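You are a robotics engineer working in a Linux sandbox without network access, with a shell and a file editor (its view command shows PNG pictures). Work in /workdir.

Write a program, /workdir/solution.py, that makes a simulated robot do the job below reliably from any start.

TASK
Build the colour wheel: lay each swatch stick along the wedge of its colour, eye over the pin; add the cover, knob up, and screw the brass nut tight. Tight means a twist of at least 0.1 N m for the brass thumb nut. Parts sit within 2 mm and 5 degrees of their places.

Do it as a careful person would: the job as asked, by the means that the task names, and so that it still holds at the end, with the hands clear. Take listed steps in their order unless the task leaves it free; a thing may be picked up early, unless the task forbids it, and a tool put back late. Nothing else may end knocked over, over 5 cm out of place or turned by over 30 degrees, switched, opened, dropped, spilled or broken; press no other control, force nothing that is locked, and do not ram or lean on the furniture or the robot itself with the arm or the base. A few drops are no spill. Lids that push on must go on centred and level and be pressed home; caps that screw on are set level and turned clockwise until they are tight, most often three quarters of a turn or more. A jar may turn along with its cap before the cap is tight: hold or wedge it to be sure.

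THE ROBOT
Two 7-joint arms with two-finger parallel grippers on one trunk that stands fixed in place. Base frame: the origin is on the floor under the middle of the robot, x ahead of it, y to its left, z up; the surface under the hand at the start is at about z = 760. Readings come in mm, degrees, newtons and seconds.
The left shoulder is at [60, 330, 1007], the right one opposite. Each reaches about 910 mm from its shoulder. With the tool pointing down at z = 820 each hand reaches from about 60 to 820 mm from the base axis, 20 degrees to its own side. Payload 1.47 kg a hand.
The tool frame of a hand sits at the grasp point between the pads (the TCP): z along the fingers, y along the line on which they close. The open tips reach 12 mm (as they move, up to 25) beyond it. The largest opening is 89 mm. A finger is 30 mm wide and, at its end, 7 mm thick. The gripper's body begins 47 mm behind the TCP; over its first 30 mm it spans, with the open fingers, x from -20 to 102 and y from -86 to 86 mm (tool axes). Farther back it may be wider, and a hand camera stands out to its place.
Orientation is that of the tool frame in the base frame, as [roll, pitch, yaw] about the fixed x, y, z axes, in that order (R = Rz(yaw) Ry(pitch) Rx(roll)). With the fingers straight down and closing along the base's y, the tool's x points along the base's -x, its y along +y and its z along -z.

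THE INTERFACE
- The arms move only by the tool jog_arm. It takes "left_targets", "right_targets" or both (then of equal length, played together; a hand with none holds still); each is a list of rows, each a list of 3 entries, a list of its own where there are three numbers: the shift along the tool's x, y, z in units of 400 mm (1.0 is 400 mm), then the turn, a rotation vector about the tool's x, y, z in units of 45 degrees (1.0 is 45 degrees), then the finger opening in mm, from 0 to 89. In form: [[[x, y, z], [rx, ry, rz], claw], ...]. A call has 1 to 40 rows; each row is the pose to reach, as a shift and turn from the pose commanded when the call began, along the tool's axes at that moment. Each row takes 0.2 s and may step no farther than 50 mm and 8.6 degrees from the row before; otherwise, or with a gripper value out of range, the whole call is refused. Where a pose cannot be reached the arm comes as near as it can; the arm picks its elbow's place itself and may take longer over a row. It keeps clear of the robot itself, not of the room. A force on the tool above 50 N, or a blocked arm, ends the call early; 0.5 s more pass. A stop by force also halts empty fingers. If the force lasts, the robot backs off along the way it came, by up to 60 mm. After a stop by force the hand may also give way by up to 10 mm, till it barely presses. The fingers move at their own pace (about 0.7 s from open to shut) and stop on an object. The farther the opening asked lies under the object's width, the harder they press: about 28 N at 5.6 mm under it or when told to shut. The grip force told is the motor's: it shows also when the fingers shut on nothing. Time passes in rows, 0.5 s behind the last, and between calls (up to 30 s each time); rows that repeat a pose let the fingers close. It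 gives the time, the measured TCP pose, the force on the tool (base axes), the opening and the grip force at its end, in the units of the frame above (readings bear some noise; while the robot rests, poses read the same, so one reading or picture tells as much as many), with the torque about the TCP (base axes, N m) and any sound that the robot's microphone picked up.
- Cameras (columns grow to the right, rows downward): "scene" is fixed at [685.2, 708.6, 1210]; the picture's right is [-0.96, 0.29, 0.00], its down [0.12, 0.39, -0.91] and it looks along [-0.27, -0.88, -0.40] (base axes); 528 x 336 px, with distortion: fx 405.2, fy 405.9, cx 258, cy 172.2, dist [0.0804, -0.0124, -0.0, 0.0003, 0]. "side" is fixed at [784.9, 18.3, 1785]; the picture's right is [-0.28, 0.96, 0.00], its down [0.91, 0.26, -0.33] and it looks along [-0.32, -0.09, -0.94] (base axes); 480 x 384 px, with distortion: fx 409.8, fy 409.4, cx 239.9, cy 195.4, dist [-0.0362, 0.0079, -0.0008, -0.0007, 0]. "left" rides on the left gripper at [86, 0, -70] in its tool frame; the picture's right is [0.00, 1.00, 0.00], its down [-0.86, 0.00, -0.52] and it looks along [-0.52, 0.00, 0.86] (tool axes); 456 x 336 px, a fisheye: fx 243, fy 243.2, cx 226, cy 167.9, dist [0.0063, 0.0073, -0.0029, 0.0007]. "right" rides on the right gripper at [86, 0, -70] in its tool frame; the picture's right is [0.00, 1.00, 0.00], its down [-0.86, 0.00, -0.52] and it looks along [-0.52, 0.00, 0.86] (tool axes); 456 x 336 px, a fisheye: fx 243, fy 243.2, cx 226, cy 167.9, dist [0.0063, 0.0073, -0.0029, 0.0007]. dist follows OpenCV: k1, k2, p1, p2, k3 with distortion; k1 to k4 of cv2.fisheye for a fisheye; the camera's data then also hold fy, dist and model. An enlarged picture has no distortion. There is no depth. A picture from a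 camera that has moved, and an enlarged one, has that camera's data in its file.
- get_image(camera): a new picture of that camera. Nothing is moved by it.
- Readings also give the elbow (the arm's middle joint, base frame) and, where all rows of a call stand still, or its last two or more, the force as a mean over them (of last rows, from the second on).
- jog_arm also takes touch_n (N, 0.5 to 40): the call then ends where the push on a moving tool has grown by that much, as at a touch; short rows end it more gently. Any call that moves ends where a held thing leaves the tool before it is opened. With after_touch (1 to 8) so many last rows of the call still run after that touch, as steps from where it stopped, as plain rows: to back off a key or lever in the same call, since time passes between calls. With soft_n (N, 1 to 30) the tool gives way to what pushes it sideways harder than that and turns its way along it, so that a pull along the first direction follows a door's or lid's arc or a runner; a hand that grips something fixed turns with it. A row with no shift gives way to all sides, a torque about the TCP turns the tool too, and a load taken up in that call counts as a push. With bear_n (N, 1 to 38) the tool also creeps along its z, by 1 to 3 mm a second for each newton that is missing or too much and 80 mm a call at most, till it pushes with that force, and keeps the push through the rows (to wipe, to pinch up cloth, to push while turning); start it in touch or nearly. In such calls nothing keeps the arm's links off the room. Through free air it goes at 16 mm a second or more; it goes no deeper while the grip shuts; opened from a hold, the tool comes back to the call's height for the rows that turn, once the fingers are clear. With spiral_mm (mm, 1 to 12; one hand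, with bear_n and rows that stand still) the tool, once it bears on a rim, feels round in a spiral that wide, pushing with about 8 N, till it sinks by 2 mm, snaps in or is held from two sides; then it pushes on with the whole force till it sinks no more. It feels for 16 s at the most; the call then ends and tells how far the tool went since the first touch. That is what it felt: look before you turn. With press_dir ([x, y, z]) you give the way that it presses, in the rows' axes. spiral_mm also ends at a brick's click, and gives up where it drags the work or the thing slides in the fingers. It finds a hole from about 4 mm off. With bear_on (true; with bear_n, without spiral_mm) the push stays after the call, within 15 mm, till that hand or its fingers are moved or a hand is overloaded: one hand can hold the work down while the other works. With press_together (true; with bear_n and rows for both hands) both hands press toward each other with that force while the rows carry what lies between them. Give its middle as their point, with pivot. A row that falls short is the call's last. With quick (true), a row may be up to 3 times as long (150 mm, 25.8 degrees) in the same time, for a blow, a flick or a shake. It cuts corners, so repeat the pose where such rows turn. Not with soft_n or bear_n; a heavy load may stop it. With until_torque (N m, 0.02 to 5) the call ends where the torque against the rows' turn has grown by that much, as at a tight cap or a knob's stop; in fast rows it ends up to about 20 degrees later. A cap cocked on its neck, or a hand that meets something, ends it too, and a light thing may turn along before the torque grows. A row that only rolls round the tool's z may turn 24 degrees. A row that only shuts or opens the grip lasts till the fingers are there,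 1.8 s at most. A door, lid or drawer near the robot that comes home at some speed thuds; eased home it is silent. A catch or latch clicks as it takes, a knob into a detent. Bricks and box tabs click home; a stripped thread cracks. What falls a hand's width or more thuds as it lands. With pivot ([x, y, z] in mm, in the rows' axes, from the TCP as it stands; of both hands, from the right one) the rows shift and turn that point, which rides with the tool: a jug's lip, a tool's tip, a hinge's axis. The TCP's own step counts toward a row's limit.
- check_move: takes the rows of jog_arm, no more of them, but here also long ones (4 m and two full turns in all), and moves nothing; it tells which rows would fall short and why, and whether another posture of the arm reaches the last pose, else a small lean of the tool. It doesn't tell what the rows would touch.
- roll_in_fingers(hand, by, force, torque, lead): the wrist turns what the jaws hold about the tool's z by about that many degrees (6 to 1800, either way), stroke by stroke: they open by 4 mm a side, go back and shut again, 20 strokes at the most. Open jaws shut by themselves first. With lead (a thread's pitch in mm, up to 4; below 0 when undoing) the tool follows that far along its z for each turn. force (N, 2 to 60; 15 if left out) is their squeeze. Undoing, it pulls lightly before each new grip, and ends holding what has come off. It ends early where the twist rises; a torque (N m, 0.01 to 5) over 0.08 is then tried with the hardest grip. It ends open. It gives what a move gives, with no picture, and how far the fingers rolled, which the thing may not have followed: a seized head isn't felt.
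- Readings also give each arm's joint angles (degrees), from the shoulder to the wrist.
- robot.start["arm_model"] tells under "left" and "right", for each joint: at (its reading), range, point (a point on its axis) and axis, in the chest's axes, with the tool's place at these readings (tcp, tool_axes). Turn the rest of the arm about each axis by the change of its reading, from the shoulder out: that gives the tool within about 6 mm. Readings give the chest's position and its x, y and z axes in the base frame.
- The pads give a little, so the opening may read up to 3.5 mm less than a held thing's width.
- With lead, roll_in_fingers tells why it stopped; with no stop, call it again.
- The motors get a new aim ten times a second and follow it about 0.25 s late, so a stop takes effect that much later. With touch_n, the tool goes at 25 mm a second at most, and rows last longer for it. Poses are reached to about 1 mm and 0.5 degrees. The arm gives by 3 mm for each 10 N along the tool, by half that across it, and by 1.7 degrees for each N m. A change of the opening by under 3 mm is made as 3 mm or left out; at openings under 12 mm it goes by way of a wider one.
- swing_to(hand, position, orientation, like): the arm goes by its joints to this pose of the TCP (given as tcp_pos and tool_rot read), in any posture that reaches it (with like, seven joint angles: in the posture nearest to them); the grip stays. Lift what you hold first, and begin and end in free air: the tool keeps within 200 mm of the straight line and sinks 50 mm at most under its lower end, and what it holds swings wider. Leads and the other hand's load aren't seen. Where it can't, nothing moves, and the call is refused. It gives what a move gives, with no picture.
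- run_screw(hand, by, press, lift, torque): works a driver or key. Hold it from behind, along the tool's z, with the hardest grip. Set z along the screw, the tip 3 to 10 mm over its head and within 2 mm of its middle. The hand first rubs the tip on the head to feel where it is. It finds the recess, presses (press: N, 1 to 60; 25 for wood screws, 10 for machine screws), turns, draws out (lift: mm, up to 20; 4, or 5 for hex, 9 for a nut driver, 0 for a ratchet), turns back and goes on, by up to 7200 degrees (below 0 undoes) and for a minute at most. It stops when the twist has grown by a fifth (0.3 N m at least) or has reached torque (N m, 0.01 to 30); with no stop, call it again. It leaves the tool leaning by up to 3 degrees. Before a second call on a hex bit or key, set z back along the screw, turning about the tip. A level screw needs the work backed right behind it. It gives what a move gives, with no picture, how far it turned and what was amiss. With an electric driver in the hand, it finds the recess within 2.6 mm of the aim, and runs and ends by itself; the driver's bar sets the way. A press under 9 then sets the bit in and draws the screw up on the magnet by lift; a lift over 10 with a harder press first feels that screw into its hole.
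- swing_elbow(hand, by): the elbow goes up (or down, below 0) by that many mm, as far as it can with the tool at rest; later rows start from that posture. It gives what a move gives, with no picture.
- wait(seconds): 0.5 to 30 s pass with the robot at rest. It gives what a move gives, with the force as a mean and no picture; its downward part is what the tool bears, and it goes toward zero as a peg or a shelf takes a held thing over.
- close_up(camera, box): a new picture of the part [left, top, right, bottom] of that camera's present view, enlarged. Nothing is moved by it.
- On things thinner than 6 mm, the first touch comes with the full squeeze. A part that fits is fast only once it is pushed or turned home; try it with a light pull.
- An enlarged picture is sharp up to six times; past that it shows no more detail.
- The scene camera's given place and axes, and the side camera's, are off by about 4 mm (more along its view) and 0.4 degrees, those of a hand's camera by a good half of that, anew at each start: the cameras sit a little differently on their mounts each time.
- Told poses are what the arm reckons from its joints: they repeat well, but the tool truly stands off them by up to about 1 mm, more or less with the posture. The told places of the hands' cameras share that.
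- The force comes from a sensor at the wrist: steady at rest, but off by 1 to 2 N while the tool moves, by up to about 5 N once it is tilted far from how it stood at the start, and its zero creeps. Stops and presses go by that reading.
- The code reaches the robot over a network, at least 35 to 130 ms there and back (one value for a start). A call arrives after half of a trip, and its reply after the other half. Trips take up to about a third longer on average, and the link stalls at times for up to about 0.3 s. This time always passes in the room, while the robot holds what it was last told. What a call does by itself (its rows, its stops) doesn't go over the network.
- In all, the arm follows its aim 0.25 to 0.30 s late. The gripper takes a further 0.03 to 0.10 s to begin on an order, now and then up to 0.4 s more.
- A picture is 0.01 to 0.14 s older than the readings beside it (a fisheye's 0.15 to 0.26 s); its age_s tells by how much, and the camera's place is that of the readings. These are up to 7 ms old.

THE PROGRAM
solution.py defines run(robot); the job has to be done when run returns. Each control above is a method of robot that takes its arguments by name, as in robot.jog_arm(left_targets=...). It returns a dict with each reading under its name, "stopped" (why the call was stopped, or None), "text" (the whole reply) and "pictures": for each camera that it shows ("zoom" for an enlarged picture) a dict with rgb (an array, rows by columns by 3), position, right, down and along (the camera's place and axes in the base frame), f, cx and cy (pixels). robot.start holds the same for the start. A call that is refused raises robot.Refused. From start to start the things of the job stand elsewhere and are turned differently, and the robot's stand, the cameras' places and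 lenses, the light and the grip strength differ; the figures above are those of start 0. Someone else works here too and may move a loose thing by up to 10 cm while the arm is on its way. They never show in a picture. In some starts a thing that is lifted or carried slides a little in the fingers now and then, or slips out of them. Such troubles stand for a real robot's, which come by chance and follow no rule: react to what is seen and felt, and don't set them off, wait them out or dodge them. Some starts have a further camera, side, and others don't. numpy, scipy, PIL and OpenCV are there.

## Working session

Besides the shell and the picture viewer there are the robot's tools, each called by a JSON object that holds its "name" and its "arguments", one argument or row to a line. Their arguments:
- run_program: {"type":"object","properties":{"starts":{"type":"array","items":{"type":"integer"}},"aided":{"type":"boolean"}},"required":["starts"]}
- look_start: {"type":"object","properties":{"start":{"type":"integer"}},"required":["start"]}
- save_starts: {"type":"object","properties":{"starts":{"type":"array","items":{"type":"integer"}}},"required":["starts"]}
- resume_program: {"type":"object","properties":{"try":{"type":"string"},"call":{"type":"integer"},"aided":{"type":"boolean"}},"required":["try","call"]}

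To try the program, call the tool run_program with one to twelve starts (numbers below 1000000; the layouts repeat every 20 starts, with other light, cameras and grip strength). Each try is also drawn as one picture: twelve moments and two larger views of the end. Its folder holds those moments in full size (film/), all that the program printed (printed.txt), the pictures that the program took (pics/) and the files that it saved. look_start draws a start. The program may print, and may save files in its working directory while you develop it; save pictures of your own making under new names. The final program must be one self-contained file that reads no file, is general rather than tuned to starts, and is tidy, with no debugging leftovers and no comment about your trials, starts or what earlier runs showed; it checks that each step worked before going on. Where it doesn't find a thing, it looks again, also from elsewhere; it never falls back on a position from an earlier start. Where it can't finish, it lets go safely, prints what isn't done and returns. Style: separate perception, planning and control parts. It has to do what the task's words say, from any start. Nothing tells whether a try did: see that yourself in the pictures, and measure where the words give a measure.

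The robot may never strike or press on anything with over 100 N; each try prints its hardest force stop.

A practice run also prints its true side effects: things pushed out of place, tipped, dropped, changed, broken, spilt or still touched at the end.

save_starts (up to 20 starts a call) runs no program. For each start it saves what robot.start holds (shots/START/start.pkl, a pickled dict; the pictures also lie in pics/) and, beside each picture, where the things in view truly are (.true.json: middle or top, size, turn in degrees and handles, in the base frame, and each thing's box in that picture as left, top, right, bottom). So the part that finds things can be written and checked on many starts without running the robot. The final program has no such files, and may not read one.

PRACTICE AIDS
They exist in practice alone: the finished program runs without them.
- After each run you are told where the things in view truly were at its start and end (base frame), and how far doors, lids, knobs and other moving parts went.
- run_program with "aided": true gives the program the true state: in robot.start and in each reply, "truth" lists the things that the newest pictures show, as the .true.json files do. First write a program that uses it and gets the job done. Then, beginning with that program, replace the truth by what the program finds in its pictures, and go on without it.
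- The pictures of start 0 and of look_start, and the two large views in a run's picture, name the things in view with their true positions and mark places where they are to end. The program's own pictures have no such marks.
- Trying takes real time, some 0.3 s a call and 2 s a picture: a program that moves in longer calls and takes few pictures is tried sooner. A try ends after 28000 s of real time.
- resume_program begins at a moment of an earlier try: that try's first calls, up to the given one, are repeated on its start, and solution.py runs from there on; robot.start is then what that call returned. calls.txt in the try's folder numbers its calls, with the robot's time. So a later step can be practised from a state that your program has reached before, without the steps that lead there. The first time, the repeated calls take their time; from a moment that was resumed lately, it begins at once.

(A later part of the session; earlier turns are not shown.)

```bash
cd /workdir && cat src/c_perception.py
```

```text
# ======================================================================================
# Perception
# ======================================================================================

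class View:
    """An undistorted picture of a hand camera, placed by the tool's pose and the mount."""

    def __init__(self, picture, tool, mount, opening):
        self.image = picture["rgb"].astype(np.float32)
        self.focal = picture["f"]
        self.centre = np.array([picture["cx"], picture["cy"]])
        self.tool, self.opening = tool, opening
        self.pose = tool @ mount

    @property
    def eye(self):
        return self.pose[:3, 3]

    def project(self, points):
        local = apply(inverse(self.pose), points)
        return self.centre + self.focal * local[..., :2] / np.maximum(local[..., 2:], 1e-3)

    def rays(self, pixels):
        flat = (np.asarray(pixels, float) - self.centre) / self.focal
        return np.concatenate([flat, np.ones_like(flat[..., :1])], axis=-1) @ self.pose[:3, :3].T

    def on_level(self, pixels, height):
        rays = self.rays(pixels)
        return self.eye + rays * (height - self.eye[2]) / rays[..., 2:]

    def scale(self, points):
        """Pixels per mm at these points."""
        return self.focal / np.maximum((points - self.eye) @ self.pose[:3, 2], 1.0)

    def is_close(self, point):
        """Whether a thing at this point shows large enough to tell its height from its size."""
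        return self.scale(point) > 1.4

    def sample(self, pixels):
        grid = np.asarray(pixels, np.float32)
        flat = grid.reshape(len(grid), -1, 2)
        values = cv2.remap(self.image, flat, None, cv2.INTER_LINEAR, borderMode=cv2.BORDER_REPLICATE)
        return values.reshape(*grid.shape[:-1], 3)

    def frames(self, points):
        pixels = self.project(points)
        size = np.array(self.image.shape[1::-1])
        return np.all((pixels > 3) & (pixels < size - 4), axis=-1)

    def shows(self, points):
        """Which points lie in the picture and are not hidden by the hand."""
        local = apply(inverse(self.tool), points)
        toward = apply(inverse(self.tool), self.eye) - local
        toward[np.abs(toward) < 1e-9] = 1e-9
        tip, inner = fingertip_reach(self.opening), self.opening / 2
        boxes = [((-40, -90, -90), (25, 90, -45))]
        for sign in (1, -1):
            boxes += [((-16, sign * (inner + 0.3), -60), (16, sign * (inner + 8.5), tip + 1)),
                      ((-16, sign * (inner + 4), -60), (16, sign * (inner + 24), tip - 17))]
        clear = self.frames(points)
        for corner, opposite in boxes:
            first, second = (corner - local) / toward, (opposite - local) / toward
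            enter = np.maximum(np.minimum(first, second).max(axis=-1), 0)
            clear &= enter >= np.minimum(np.maximum(first, second).min(axis=-1), 1)
        return clear


@dataclass
class Fit:
    pose: np.ndarray
    support: float
    error: float
    count: int


def match_edges(view, edges, reach):
    """Looks across each edge for the colour step that belongs to it.

    Gives the plane through the camera in which each found edge lies, and its strength.
    """
    pixels = view.project(edges.points)
    along = unit(view.project(edges.points + 0.1 * edges.tangents) - pixels)
    across = np.c_[along[:, 1], -along[:, 0]]
    scale = np.median(view.scale(edges.points))
    span = max(reach * scale, 1.5)
    pitch = max(0.5, span / 24)
    offsets = pitch * np.arange(-np.ceil(span / pitch) - 6, np.ceil(span / pitch) + 7)
    sideways = np.linspace(-1, 1, 5) * max(1.0, 0.5 * scale)
    grid = (pixels[:, None, None] + offsets[None, :, None, None] * across[:, None, None]
            + sideways[None, None, :, None] * along[:, None, None])
    profile = view.sample(grid).mean(axis=2)
    slope = ndimage.gaussian_filter1d(profile, 1.8, axis=1, order=1) / 0.5
    known = np.any(edges.steps != 0, axis=1)[:, None]
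    response = np.where(known, np.einsum("nsc,nc->ns", slope, edges.steps), np.linalg.norm(slope, axis=2))
    peak = (response >= np.roll(response, 1, 1)) & (response > np.roll(response, -1, 1))
    merit = np.sqrt(np.clip(response, 0, 40)) * np.exp(-0.7 * (offsets / span) ** 2)
    merit = np.where(peak & (np.abs(offsets) <= span), merit, 0)
    rows, best = np.arange(len(pixels)), np.clip(merit.argmax(axis=1), 1, len(offsets) - 2)
    before, top, after = (response[rows, best + k] for k in (-1, 0, 1))
    fraction = np.clip(0.5 * (before - after) / np.minimum(before - 2 * top + after, -1e-6), -1, 1)
    found = pixels + (offsets[best] + pitch * fraction)[:, None] * across
    planes = unit(np.cross(view.rays(found), view.rays(found + along)))
    return planes, np.where(merit[rows, best] > 0, top, 0)


def fit_part(model, views, guess, freedom, reaches=(4, 2, 1, 0.6), masked=True):
    """Refines a part's pose on its edges; freedom is how far each of the six axes may be off."""
    pose, stiffness = guess.copy(), np.diag(1.0 / np.square(freedom))
    for reach in reaches:
        points, planes, eyes, strengths, grains = [], [], [], [], []
        for view in views:
            edges = model(apply(inverse(pose), view.eye))
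            world = apply(pose, edges.points)
            edges = edges.only(view.shows(world) if masked else view.frames(world))
            if len(edges.points) < 8:
                continue
            found, strength = match_edges(view, edges.placed(pose), reach)
            points.append(edges.points)
            planes.append(found)
            strengths.append(strength)
            eyes.append(found @ view.eye)
            grains.append(np.maximum(0.25, 0.8 / view.scale(apply(pose, edges.points))))
        if not points:
            return Fit(guess, 0.0, np.inf, 0)
        points, planes = np.vstack(points), np.vstack(planes)
        eyes, strengths, grains = map(np.concatenate, (eyes, strengths, grains))
        trust = np.clip((strengths - 1.5) / 5.0, 0, 1)
        for width in np.geomspace(reach, reach / 5, 5):
            misses = np.sum(planes * apply(pose, points), axis=1) - eyes
            normals = planes @ pose[:3, :3]
            slopes = np.c_[normals, np.radians(np.cross(points, normals))]
            weights = trust / (1 + (misses / np.maximum(width, grains)) ** 2) ** 2 / (2 * grains) ** 2
            normal = slopes.T @ (weights[:, None] * slopes) + stiffness
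            pull = slopes.T @ (weights * misses) + stiffness @ untwist(inverse(guess) @ pose)
            pose = pose @ twist(-np.linalg.solve(normal, pull))
    misses = np.sum(planes * apply(pose, points), axis=1) - eyes
    hits = trust * np.exp(-0.5 * (misses / grains) ** 2)
    return Fit(pose, hits.mean(), np.sqrt(np.sum(hits * misses ** 2) / max(hits.sum(), 1e-6)), len(hits))


def best_fit(model, views, guesses, freedom, reaches=(4, 2, 1, 0.6), masked=True):
    fits = [fit_part(model, views, guess, freedom, reaches, masked) for guess in guesses]
    return max(fits, key=lambda fit: fit.support)


def calibrate_mount(picture, opening):
    """Where the camera truly sits on the hand, from a picture of the fingers."""
    view, edges = View(picture, np.eye(4), CAMERA_MOUNT, opening), finger_edges(opening)
    guesses = [shift(*(CAMERA_MOUNT[:3, :3] @ (across, down, 0)))
               for across in (-3, 0, 3) for down in (-3, 0, 3)]
    fit = best_fit(lambda eye: edges, [view], guesses, [3, 3, 3, 0.01, 0.01, 0.01],
                   reaches=(3, 2, 1, 0.6), masked=False)
    return inverse(fit.pose) @ CAMERA_MOUNT, fit.support


class Plan:
    """A view redrawn as seen from straight above at one level; rows run along x, columns along y."""

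    def __init__(self, view, height, grain=1.0):
        width, rows = view.image.shape[1::-1]
        corners = view.on_level([(0, 0), (width, 0), (0, rows), (width, rows)], height)[:, :2]
        low = np.maximum(corners.min(axis=0), view.eye[:2] - 420)
        high = np.minimum(corners.max(axis=0), view.eye[:2] + 420)
        xs, ys = (np.arange(a, max(b, a + 100), grain) for a, b in zip(low, high))
        self.points = np.stack(np.broadcast_arrays(xs[:, None], ys[None], height), axis=-1)
        self.grain, self.height = grain, height
        self.image = view.sample(view.project(self.points))
        coarse = view.shows(self.points[::4, ::4]).astype(np.uint8)
        self.seen = cv2.erode(np.kron(coarse, np.ones((4, 4), np.uint8))[:len(xs), :len(ys)], np.ones((7, 7)))
        along_x, along_y = (ndimage.gaussian_filter(self.image, (1, 1, 0), order=order)
                            for order in ((1, 0, 0), (0, 1, 0)))
        xx, yy, xy = (np.sum(a * b, axis=2) for a, b in ((along_x,) * 2, (along_y,) * 2, (along_x, along_y)))
        self.grain_field = np.dstack([xx - yy, 2 * xy]) * (self.seen / (xx + yy + 16))[..., None]

    def likeness(self, edges):
        """How well the picture's edges run like the given ones, for each place of their origin."""
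        half = int(np.abs(edges.points[:, :2]).max() / self.grain) + 3
        kernel = np.zeros((2 * half + 1, 2 * half + 1, 2), np.float32)
        cells = np.round(edges.points[:, :2] / self.grain).astype(int) + half
        twice = 2 * np.arctan2(edges.tangents[:, 0], -edges.tangents[:, 1])
        np.add.at(kernel, (cells[:, 0], cells[:, 1]), np.c_[np.cos(twice), np.sin(twice)] / len(cells))
        padded = cv2.copyMakeBorder(self.grain_field.astype(np.float32), *[half] * 4, cv2.BORDER_CONSTANT)
        return cv2.matchTemplate(padded, kernel, cv2.TM_CCORR)

    def search(self, edges, yaws, count, spacing, least):
        """The best places and turns for a flat outline."""
        best, best_yaw = np.full(self.seen.shape, -1.0), np.zeros(self.seen.shape)
        for yaw in yaws:
            score = self.likeness(edges.placed(turn("z", yaw)))
            best_yaw[score > best] = yaw
            best = np.maximum(best, score)
        return [(best[cell], flat_pose(self.points[cell], best_yaw[cell]))
                for cell in self.peaks(best, count, spacing, least)]

    def peaks(self, score, count, spacing, least):
        top = (score == ndimage.maximum_filter(score, int(2 * spacing / self.grain) + 1)) & (score > least)
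        return sorted(zip(*np.nonzero(top)), key=lambda cell: -score[cell])[:count]


def head_colour(view, stick):
    """Colour of the dullest part of a stick's head, with its shaft taken for ivory; None if hidden."""
    head = apply(stick, [(u, v, 2) for u in np.arange(49.0, 68.0, 2.0) for v in (-3, 0, 3)])
    shaft = apply(stick, [(u, v, 2) for u in np.arange(20.0, 43.0, 2.0) for v in (-1, 1)])
    head, shaft = head[view.shows(head)], shaft[view.shows(shaft)]
    if len(head) < 15 or len(shaft) < 8:
        return None
    colours = view.sample(view.project(head))
    dullest = colours[np.argsort(colours.sum(axis=1))[:len(colours) // 2]]
    return np.median(dullest, axis=0) * IVORY / np.median(view.sample(view.project(shaft)), axis=0)


def fit_wheel(view, guess):
    """The wheel's pose near a guess, its turn read from the colours; None if it is not there."""
    rough = fit_part(wheel_edges, [view], guess, (6, 6, 1, 0.01, 0.01, 5), reaches=(8, 5, 3))
    spots = [radius * direction(side) for radius in (40, 46, 52) for side in (-10.5, 10.5)]
    seen = {}
    for index, angle in enumerate(WEDGE_ANGLE.values()):
        points = apply(rough.pose @ turn("z", angle), spots)
        points = points[view.shows(points)]
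        if len(points) >= 2:
            seen[index] = np.median(view.sample(view.project(points)), axis=0)
    if len(seen) < 3:
        return None
    palette, found = np.array(list(COLOURS.values()), float), np.array(list(seen.values()))
    likeness = [np.sum(unit((found - found.mean(axis=0)).ravel()) * unit((known - known.mean(axis=0)).ravel()))
                for known in (palette[(np.array(list(seen)) + steps) % 12] for steps in range(12))]
    turned = rough.pose @ turn("z", 30 * np.argmax(likeness))
    freedom = (3, 3, 3, 0.5, 0.5, 2) if view.is_close(guess[:3, 3]) else (3, 3, 0.01, 0.01, 0.01, 2)
    fit = fit_part(wheel_edges, [view], turned, freedom, reaches=(2, 1, 0.6, 0.6))
    return fit if max(likeness) > 0.6 and fit.support > 0.45 and fit.count > 50 else None


def find_wheel(view):
    places = Plan(view, TABLE_Z + PLATE_HEIGHT).search(WHEEL_EDGES, range(0, 30, 3), 2, 30, 0.3)
    fits = [fit for fit in (fit_wheel(view, pose) for _, pose in places) if fit]
    return max(fits, key=lambda fit: fit.support * fit.count, default=None)


def fit_stick(view, guess):
    """A loose stick's pose near a guess; None if it is not there."""
    middle = apply(guess, STICK.middle)
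    sight = (middle - view.eye) / (middle[2] - view.eye[2])
    if view.is_close(middle):
        guesses = [shift(*(rise * sight)) @ guess @ shift(along) for rise in (0, -8, -16, 8) for along in (0, -3, 3)]
        fit = best_fit(stick_edges, [view], guesses, (5, 5, 4, 0.5, 2, 5), reaches=(4, 2, 1, 0.6, 0.6))
    else:
        fit = fit_part(stick_edges, [view], guess, (5, 5, 0.01, 0.01, 0.01, 5), reaches=(3, 2, 1))
    return fit if fit.support > 0.55 and fit.count > 70 and is_ivory(view, fit.pose) else None


def is_ivory(view, stick):
    shaft = apply(stick, [(u, 0, 2) for u in np.arange(10.0, 42.0, 2.0)])
    red, green, blue = np.median(view.sample(view.project(shaft)), axis=0)
    return 0.66 * red < blue < 1.05 * red and 0.8 * red < green < 1.15 * red


def find_sticks(view):
    outline = stick_edges(np.array([33.0, 0, 1e4])).placed(shift(-33))
    found = []
    for _, pose in Plan(view, RAIL_Z + 2).search(outline, range(0, 360, 4), 30, 6, 0.58):
        if any(same_stick(pose @ shift(-33), other.pose) for other in found):
            continue
        fit = fit_stick(view, pose @ shift(-33))
        if fit and fit.support > 0.62:
            found.append(fit)
    return found


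def same_stick(first, second):
    along, across, _ = apply(inverse(second) @ first, STICK.middle) - STICK.middle
    return abs(along) < 45 and abs(across) < 9 and abs(first[:3, 0] @ second[:3, 0]) > 0.9


def name_sticks(shades, names):
    """Gives each stick one of the colour names, from the head colours seen of it.

    Glare only adds white light, so each stick is judged by its dullest sighting. Gives, for
    each name used, the stick's index and how much worse the next best naming of it would be.
    """
    glares = np.linspace(0, 1, 21) ** 2
    palette = (np.array([COLOURS[name] for name in names]) / 255) ** 2.2
    looks = 255 * (palette[:, None] + glares[None, :, None]) ** (1 / 2.2)
    dullest = np.array([min(seen, key=np.sum) for seen in shades])
    misfit = np.linalg.norm(dullest[:, None, None] - looks[None], axis=3) + 70 * np.sqrt(glares)
    cost = misfit.min(axis=2)
    pairs = linear_sum_assignment(cost)
    named = {}
    for stick, name in zip(*pairs):
        barred = cost.copy()
        barred[stick, name] = 1e3
        named[names[name]] = stick, barred[linear_sum_assignment(barred)].sum() - cost[pairs].sum()
    return named


def is_seated(view, wheel, colour):
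    """Whether a stick lies flat along this wedge with its eye round the pin."""
    seat = seat_of(wheel, colour)
    guesses = [seat, seat @ shift(z=7) @ turn("y", 9), seat @ shift(3), seat @ shift(-3), seat @ shift(z=6)]
    fit = best_fit(stick_edges, [view], guesses, (2, 2, 2, 0.5, 2, 3), reaches=(1.5, 1, 0.6, 0.6))
    eye, neck = apply(inverse(seat) @ fit.pose, [(0, 0, 0), (40, 0, 0)]) - [(0, 0, 0), (40, 0, 0)]
    return fit.support > 0.45 and np.hypot(*eye[:2]) < 1.5 and abs(neck[1]) < 1.5 and max(eye[2], neck[2]) < 3.5


def round_candidates(view, kind):
    """Places in a wide view that may be the middle of the cover or the nut, likeliest first."""
    if kind is COVER:
        places = Plan(view, BOARD_Z + COVER_DISC).search(arc_edge(31.7, 0, 72), [0], 3, 10, 0.6)
        return [(score, pose[:3, 3] + [0, 0, 2.5]) for score, pose in places]
    plan = Plan(view, BOARD_Z + NUT_HEIGHT - 2)
    rims = plan.likeness(Edges.join([arc_edge(12, 0, 36), arc_edge(3.6, 0, 24)]))
    level = np.log(plan.image + 8)
    hole = ndimage.gaussian_filter(level[..., 0], 2)
    face = ndimage.gaussian_filter(level[..., 0], 6)
    yellow = ndimage.gaussian_filter(level[..., 1] - level[..., 2], 6)
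    score = (rims + np.clip(face - hole, -0.5, 0.4)) * (yellow > 0.3)
    return [(score[cell], plan.points[cell] - [0, 0, 6.5]) for cell in plan.peaks(score, 4, 10, 0.55)]


def fit_round(views, kind, middle):
    """Pose of the cover or the nut near a place, lying flat or tipped; None if it is not there."""
    tip = 12 if kind is COVER else 27
    sight = (middle - views[0].eye) / (middle[2] - views[0].eye[2])
    tips = [np.eye(4)] + [turn("z", way) @ turn("y", tip) for way in range(0, 360, 45)]
    top = 0 if kind is COVER else NUT_HEIGHT / 2
    guesses = [shift(*(middle + rise * sight + [0, 0, top])) @ tipped @ shift(z=-kind.middle[2] - top)
               for rise in (0, -6) for tipped in tips]
    fit = best_fit(kind.edges, views, guesses, (6, 6, 5, 12, 12, 0.01), reaches=(5, 3, 2, 1, 0.6, 0.6))
    return fit if fit.support > 0.55 and has_dark_bore(views[0], kind, fit.pose) else None


def has_dark_bore(view, kind, pose):
    top = 2 * kind.middle[2]
    bore, face = (np.median(view.sample(view.project(apply(pose, arc_edge(radius, top, 16).points))), axis=0)
                  for radius in (2.0, 8.0))
    return bore.sum() < 0.8 * face.sum() and (face[2] < 0.62 * face[0]) == (kind is NUT)


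def fit_held(view, kind, held):
    """Pose of the part in the fingers, which may have slid or swung since it lay at held."""
    tip = fingertip_reach(view.opening) - 4
    guesses = [view.tool @ shift(along, 0, tip + down) @ turn("y", swing) @ shift(z=-tip) @ held
               for along, down in ((0, 0), (3, 0), (-3, 0), (6, 0), (-6, 0), (0, 3))
               for swing in (0, -7, 7, -15, 15, -25)]
    fits = [fit_part(kind.edges, [view], guess, (3, 2, 3, 2, 6, 3 if kind is STICK else 0.01),
                     reaches=(2, 1, 0.6, 0.6)) for guess in guesses]
    fit = max(fits, key=lambda fit: fit.support - 0.004 * sum(gap(fit.pose, guesses[0])))
    return fit if fit.support > 0.45 and fit.count > 25 else None


class TableMap:
    """Where the table top is bare, from wide views."""
    ORIGIN, GRAIN, SHAPE = np.array([340.0, -800.0]), 2.0, (330, 720)

    def __init__(self, views):
        self.cells = self.ORIGIN + self.GRAIN * np.dstack(np.indices(self.SHAPE))
        self.bare = np.zeros(self.SHAPE, bool)
        for view in views:
            bare = np.ones(self.SHAPE, bool)
            colours = view.image.reshape(-1, 3)
            warm = (colours[:, 2] < 0.6 * colours[:, 0]) & (colours[:, 0] > 60)
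            if not warm.any():
                continue
            wood = np.median(unit(colours[warm] + 4), axis=0)
            for height in (TABLE_Z, BOARD_Z):
                points = np.dstack([self.cells, np.full(self.SHAPE, height)])
                tints = unit(cv2.blur(view.sample(view.project(points)), (2, 2)) + 4)
                bare &= view.shows(points) & (np.linalg.norm(tints - wood, axis=2) < 0.11)
            self.bare |= bare
        self.bare = ndimage.median_filter(self.bare, 3)

    def room(self, vacated=()):
        """A function that tells how far points are from anything, once the given discs are empty."""
        bare = self.bare.copy()
        for centre, radius in vacated:
            bare |= np.linalg.norm(self.cells - centre[:2], axis=2) < radius
        distance = ndimage.distance_transform_edt(bare) * self.GRAIN

        def room_at(points):
            cells = np.round((np.asarray(points)[..., :2] - self.ORIGIN) / self.GRAIN).astype(int)
            cells = np.clip(cells, 0, np.array(self.SHAPE) - 1)
            return distance[cells[..., 0], cells[..., 1]]
        return room_at
```

```bash
cd /workdir && cat src/d_planning.py src/e_control.py
```

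```text
# ======================================================================================
# Planning
# ======================================================================================

SIDES = ("right", "left")
CARRY_Z = 827.0


@dataclass
class Transfer:
    """A way to move a part: the hand, its pose in the part's frame, and where the part goes."""
    side: str
    grasp: np.ndarray
    target: np.ndarray
    cost: float


def outward(side, point):
    return heading(np.asarray(point)[:3] - SHOULDERS[side])


def roll_of(side, tool):
    """How far the hand's camera is turned from pointing away from the shoulder."""
    wrist = apply(tool, (0, 0, -247))
    return wrap(heading(tool[:3, 1]) + 90 - outward(side, wrist))


def slack_of(side, tool):
    """How far the arm is from being fully stretched."""
    wrist = apply(tool, (0, 0, -247)) - SHOULDERS[side]
    along = wrist @ tool[:3, 2]
    return 645 - np.hypot(along, np.linalg.norm(wrist - along * tool[:3, 2]) - 76)


def in_reach(side, tool, roll=105, slack=8):
    return (abs(roll_of(side, tool)) <= roll
            and min(slack_of(side, tool), slack_of(side, shift(z=55) @ tool)) >= slack)


def finger_corners(tool, opening):
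    tip = fingertip_reach(opening)
    return apply(tool, [(x, y, tip) for x in (-15, 15) for y in (-opening / 2 - 7.5, opening / 2 + 7.5)])


def raised_to(tool, height):
    """The tool pose lifted, where needed, till its fingertips are at this height."""
    return shift(z=max(0.0, height - finger_corners(tool, 28)[:, 2].min())) @ tool


def viewing_pose(side, point, height, lean=20.0, aside=0.0):
    """Tool pose with the camera over a point, or as nearly over it as the arm reaches."""
    yaw = outward(side, point)
    for back in range(0, 400, 10):
        tool = tool_pose((0, 0, 0), yaw, min(lean + back / 4, max(lean, 32)))
        eye = np.asarray(point) + [0, 0, height] - back * direction(yaw) + aside * direction(yaw + 90)
        tool[:3, 3] = eye - tool[:3, :3] @ CAMERA_MOUNT[:3, 3]
        if slack_of(side, tool) > 12:
            break
    return tool


def survey_pose(x, y, height=1180.0):
    tool = tool_pose((0, 0, 0), 0, 15)
    return shift(*((x, y, height) - tool[:3, :3] @ CAMERA_MOUNT[:3, 3])) @ tool


def parking_pose(side):
    position = (400, 520 if side == "left" else -560, 1040)
    return tool_pose(position, outward(side, position), 5)


def nearest_side(point):
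    return min(SIDES, key=lambda side: np.linalg.norm((SHOULDERS[side] - point[:3])[:2]))


def pinch(tip, yaw, lean, width):
    """Tool pose with the middle of its fingertips at a point, once they are shut on this width."""
    return tool_pose(tip, yaw, lean) @ shift(z=-fingertip_reach(width))


def round_grasp(height, yaw, lean, width):
    """Grasp of an upright round thing whose axis crosses the fingertips' edge at this height.

    A leaning hand takes it nearer to the fingers' low corner, which then dips less.
    """
    offset = min(9.0, 0.4 * lean)
    tip = flat_pose((0, 0, height), yaw) @ turn("y", -lean) @ shift(offset)
    return pinch(tip[:3, 3], yaw, lean, width)


def lies_on_flat(stick):
    """Whether a stick's head rests on the table or a board, with no room under it."""
    return apply(stick, (58, 0, 0))[2] < RAIL_Z - 1.5


def stick_grasps(stick):
    """Grasps of a stick's head with the camera over its eye, and their costs."""
    if lies_on_flat(stick):
        options = [(0, 61.0), (6, 54.0), (12, 50.0), (18, 48.0)]
        return [(pinch((along, 0, -1.7 + 15 * np.sin(np.radians(lean))), 180, lean, STICK.width), 6.0 * lean)
                for lean, along in options]
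    return [(pinch((55.5, 0, -2.0), 180, 15, STICK.width), 0.0),
            (pinch((55.5, 0, -1.5), 180, 22, STICK.width), 60.0)]


def stick_transfers(stick, seat):
    """All ways to bring a stick to its seat."""
    return [Transfer(side, grasp, seat, cost + abs(roll_of(side, seat @ grasp)) / 2)
            for grasp, cost in stick_grasps(stick) for side in SIDES
            if in_reach(side, stick @ grasp, roll=150) and in_reach(side, seat @ grasp, roll=100)]


def next_stick(wheel, sticks, busy_side):
    """The colour to lay next and how; None if no wedge of these sticks is within reach."""
    options = [(colour, transfer) for colour, stick in sticks.items()
               for transfer in stick_transfers(stick, seat_of(wheel, colour))]
    return min(options, key=lambda option: option[1].cost + 200 * (option[1].side != busy_side), default=None)


def best_wheel_turn(wheel, sticks):
    """The turn of the wheel that brings most wedges of these sticks within easy reach, if any."""
    def worth(angle):
        total = 0.0
        for colour, stick in sticks.items():
            costs = [min((transfer.cost for transfer in
                          stick_transfers(stick, seat_of(wheel @ turn("z", angle + error), colour))), default=np.inf)
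                     for error in (-4, 4)]
            total += max(0.0, 1 - max(costs) / 400)
        return total

    worths = {angle: worth(angle) for angle in range(-170, 181, 10)}
    angle = max(worths, key=lambda angle: worths[angle] - abs(angle) / 1500)
    return angle if worths[angle] > 0 else None


def screwing_sides(wheel, slack=8):
    """The hands that can stand upright over the post."""
    top = apply(wheel, (0, 0, 50))
    return [side for side in SIDES if slack_of(side, tool_pose(top, 0)) >= slack]


def wheel_suits(wheel, sticks, margin=0.0):
    """Whether the nut can be screwed here and each stick laid, with its wedge turned to the hand."""
    def can_lay(side, stick):
        facing = flat_pose(wheel[:3, 3], outward(side, wheel[:3, 3]) + 180) @ shift(PIN_CIRCLE, 0, 2)
        return any(in_reach(side, stick @ grasp, roll=150) and in_reach(side, facing @ grasp, slack=20 + margin)
                   for grasp, _ in stick_grasps(stick))

    return bool(screwing_sides(wheel, 8 + margin)) and all(
        any(can_lay(side, stick) for side in SIDES) for stick in sticks if can_pick(stick))


def can_pick(stick):
    return any(in_reach(side, stick @ grasp, roll=150) for grasp, _ in stick_grasps(stick) for side in SIDES)


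def free_wheel_place(wheel, room_at, suits):
    """The nearest place on the bare table that suits and that the wheel can be slid to, if any."""
    steps = np.array([(x, y, 0) for x in range(-180, 181, 5) for y in range(-180, 181, 5)], float)
    paths = wheel[:3, 3] + steps[:, None] * np.linspace(0, 1, 12)[:, None]
    room = room_at(paths)
    steps = steps[(room.min(axis=1) >= WHEEL_RADIUS + 1) & (room[:, -1] >= WHEEL_RADIUS + 3)]
    costs = np.linalg.norm(steps, axis=1) - np.minimum(room_at(wheel[:3, 3] + steps), 90)
    return next((shift(*step) @ wheel for step in steps[np.argsort(costs)] if suits(shift(*step) @ wheel)), None)


def wheel_transfer(wheel, target, lowest, width):
    """How to take the wheel by its post, with the fingers above the given height over its plate."""
    angle = wrap(heading(target[:3, 0]) - heading(wheel[:3, 0]))
    for lean in range(0, 41, 5):
        for side in sorted(SIDES, key=lambda side: side != nearest_side(wheel[:3, 3])):
            yaw = outward(side, wheel[:3, 3]) - angle / 2 - heading(wheel[:3, 0])
            grasp = round_grasp(lowest + (15 - min(9.0, 0.4 * lean)) * np.sin(np.radians(lean)), yaw, lean, width)
            if all(in_reach(side, pose @ grasp, slack=4) for pose in (wheel, target)):
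                return Transfer(side, grasp, target, lean)
    return None


def round_transfers(kind, part, seat, room_at):
    """Ways to set the cover or the nut on the post, the best first."""
    options = []
    on_table = tilt_of(part) < 6 and part[2, 3] < BOARD_Z - 4
    for side, yaw, lean in itertools.product(SIDES, range(0, 360, 10), range(0, 46, 5)):
        dip = (15 - min(9.0, 0.4 * lean)) * np.sin(np.radians(lean))
        for height in [COVER_DISC + 1.2 + dip] if kind is COVER else np.arange(2.0, 7.6):
            grasp = round_grasp(height, yaw, lean, kind.width)
            corners = finger_corners(part @ grasp, kind.opening)
            floor = TABLE_Z if on_table and kind is NUT and has_room(corners, room_at) else BOARD_Z
            if kind is COVER or corners[:, 2].min() >= floor + 1:
                break
        else:
            continue
        tool = part @ grasp
        if tool[2, 0] < -0.1 or abs(tool[2, 1]) > 0.3 or not in_reach(side, tool):
            continue
        target = seat @ turn("z", outward(side, seat[:3, 3]) - heading(seat[:3, 0]) - yaw)
        if in_reach(side, shift(z=20) @ target @ grasp):
            cost = lean + 3 * height + abs(roll_of(side, tool)) / 8 + 40 * abs(tool[2, 1])
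            options.append(Transfer(side, grasp, target, cost))
    return sorted(options, key=lambda option: option.cost)


def has_room(corners, room_at):
    """Whether the table is bare under both fingers."""
    shares = np.linspace(0, 1, 7)[:, None]
    return all(room_at(corners[k] + shares * (corners[k + 2] - corners[k])).min() >= 4 for k in (0, 1))


def upright_on(seat, part):
    """The part's pose on a seat's axis, reached with the least turning."""
    return seat @ turn("z", heading((inverse(seat) @ part)[:3, 0]))


def path_through(poses, pace, swing):
    """Poses in even steps of at most pace mm and swing degrees, from the first on through the rest."""
    path = []
    for start, end in zip(poses, poses[1:]):
        step = untwist(inverse(start) @ end)
        count = int(max(1, np.ceil(np.linalg.norm(step[:3]) / pace), np.ceil(np.linalg.norm(step[3:]) / swing)))
        path += [start @ twist(step * k / count) for k in range(1, count + 1)]
    return path


def route(side, start, target, height):
    """Waypoints up to a safe height, across without winding up the wrist, and down to the target."""
    first, last = raised_to(start, height), raised_to(target, height)
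    if abs(roll_of(side, last) - roll_of(side, first)) < 130:
        return [first, last, target]
    middle = (first[:3, 3] + last[:3, 3]) / 2
    return [first, raised_to(tool_pose(middle, outward(side, middle), 15), height), last, target]


# ======================================================================================
# Control
# ======================================================================================

class Setback(Exception):
    """A step went wrong; a fresh look at the table may show how to go on."""


class Arm:
    """One arm with its gripper and its camera."""
    CANONICAL_JOINTS = [0, 10, 0, 100, 0, 70, 0]

    def __init__(self, robot, side):
        self.robot, self.side = robot, side
        self.lens = robot.start["pictures"][side]
        self.mount = CAMERA_MOUNT
        self.opening = 89.0
        self.read(robot.start)

    def read(self, reply):
        def reading(name):
            return np.array(reply[f"{self.side}_{name}"], float)

        rotation = Rotation.from_euler("xyz", reading("tool_rot"), degrees=True).as_matrix()
        self.pose = make_pose(reading("tcp_pos"), rotation)
        self.width, self.force, self.torque = float(reading("width")), reading("wrist_force"), reading("ft_torque")
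        return reply

    def rows(self, poses):
        steps = (untwist(inverse(self.pose) @ pose) for pose in poses)
        return {f"{self.side}_targets": [[(step[:3] / 400).tolist(), (step[3:] / 45).tolist(), self.opening]
                                         for step in steps]}

    def move(self, *targets, opening=None, pace=40.0, swing=7.5, rest=2, **options):
        """Goes through the targets in straight lines; gives why the move was cut short, or None."""
        if opening is not None:
            self.opening = float(opening)
        path = path_through([self.pose, *targets], pace, swing)
        path += path[-1:] * rest
        while path:
            reply = self.read(self.robot.jog_arm(**self.rows(path[:40]), **options))
            if reply["stopped"]:
                return reply["stopped"]
            if gap(self.pose, path[:40][-1])[0] > 6:
                return "out of reach"
            path = path[40:] and path_through([self.pose, path[40]], pace, swing) + path[41:]
        return None

    def go(self, *targets, **options):
        """A move through free air, which nothing should stop."""
        stopped = self.move(*targets, **options)
        if stopped:
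            raise Setback(f"the {self.side} arm was stopped: {stopped}")

    def travel(self, target, height=850.0, **options):
        self.go(*route(self.side, self.pose, target, height), **options)

    def lower(self, *targets, force):
        """Goes slowly toward the last target till it touches; gives how far above it the hand stopped."""
        self.move(*targets, pace=4.0, rest=1, touch_n=force)
        return self.pose[2, 3] - targets[-1][2, 3]

    def set_fingers(self, opening):
        self.move(self.pose, opening=opening, rest=3)

    def can_reach(self, *poses):
        rows = self.rows(path_through([self.pose, *poses], 250.0, 45.0))
        return "fall short" not in self.robot.check_move(**rows)["text"]

    def unwind(self, target):
        """Goes to the target with the joints in the middle of their ranges."""
        orientation = Rotation.from_matrix(target[:3, :3]).as_euler("xyz", degrees=True)
        self.read(self.robot.swing_to(hand=self.side, position=target[:3, 3].tolist(),
                                      orientation=orientation.tolist(), like=self.CANONICAL_JOINTS))

    def picture(self, box):
        return self.robot.close_up(camera=self.side, box=[int(edge) for edge in box])["pictures"]["zoom"]

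    def look_wide(self):
        return View(self.picture((96, 0, 356, 205)), self.pose, self.mount, self.width)

    def look(self, point, radius):
        """An enlarged view of what lies within a radius round a point."""
        local = apply(inverse(self.pose @ self.mount), point)
        off_axis = np.arctan2(np.hypot(*local[:2]), local[2])
        middle = (self.lens["cx"], self.lens["cy"]) + self.lens["f"] * off_axis * unit(local[:2])
        half = np.clip(self.lens["f"] * np.arctan(radius / np.linalg.norm(local)), 30, 140)
        middle = np.clip(middle, half, np.array(self.lens["rgb"].shape[1::-1]) - half)
        return View(self.picture((*(middle - half), *(middle + half))), self.pose, self.mount, self.width)

    def calibrate(self):
        """Measures the camera's mount against the fingers; gives whether they were seen clearly."""
        self.set_fingers(50)
        self.mount, support = calibrate_mount(self.picture((146, 165, 306, 275)), self.width)
        return support > 0.6
```

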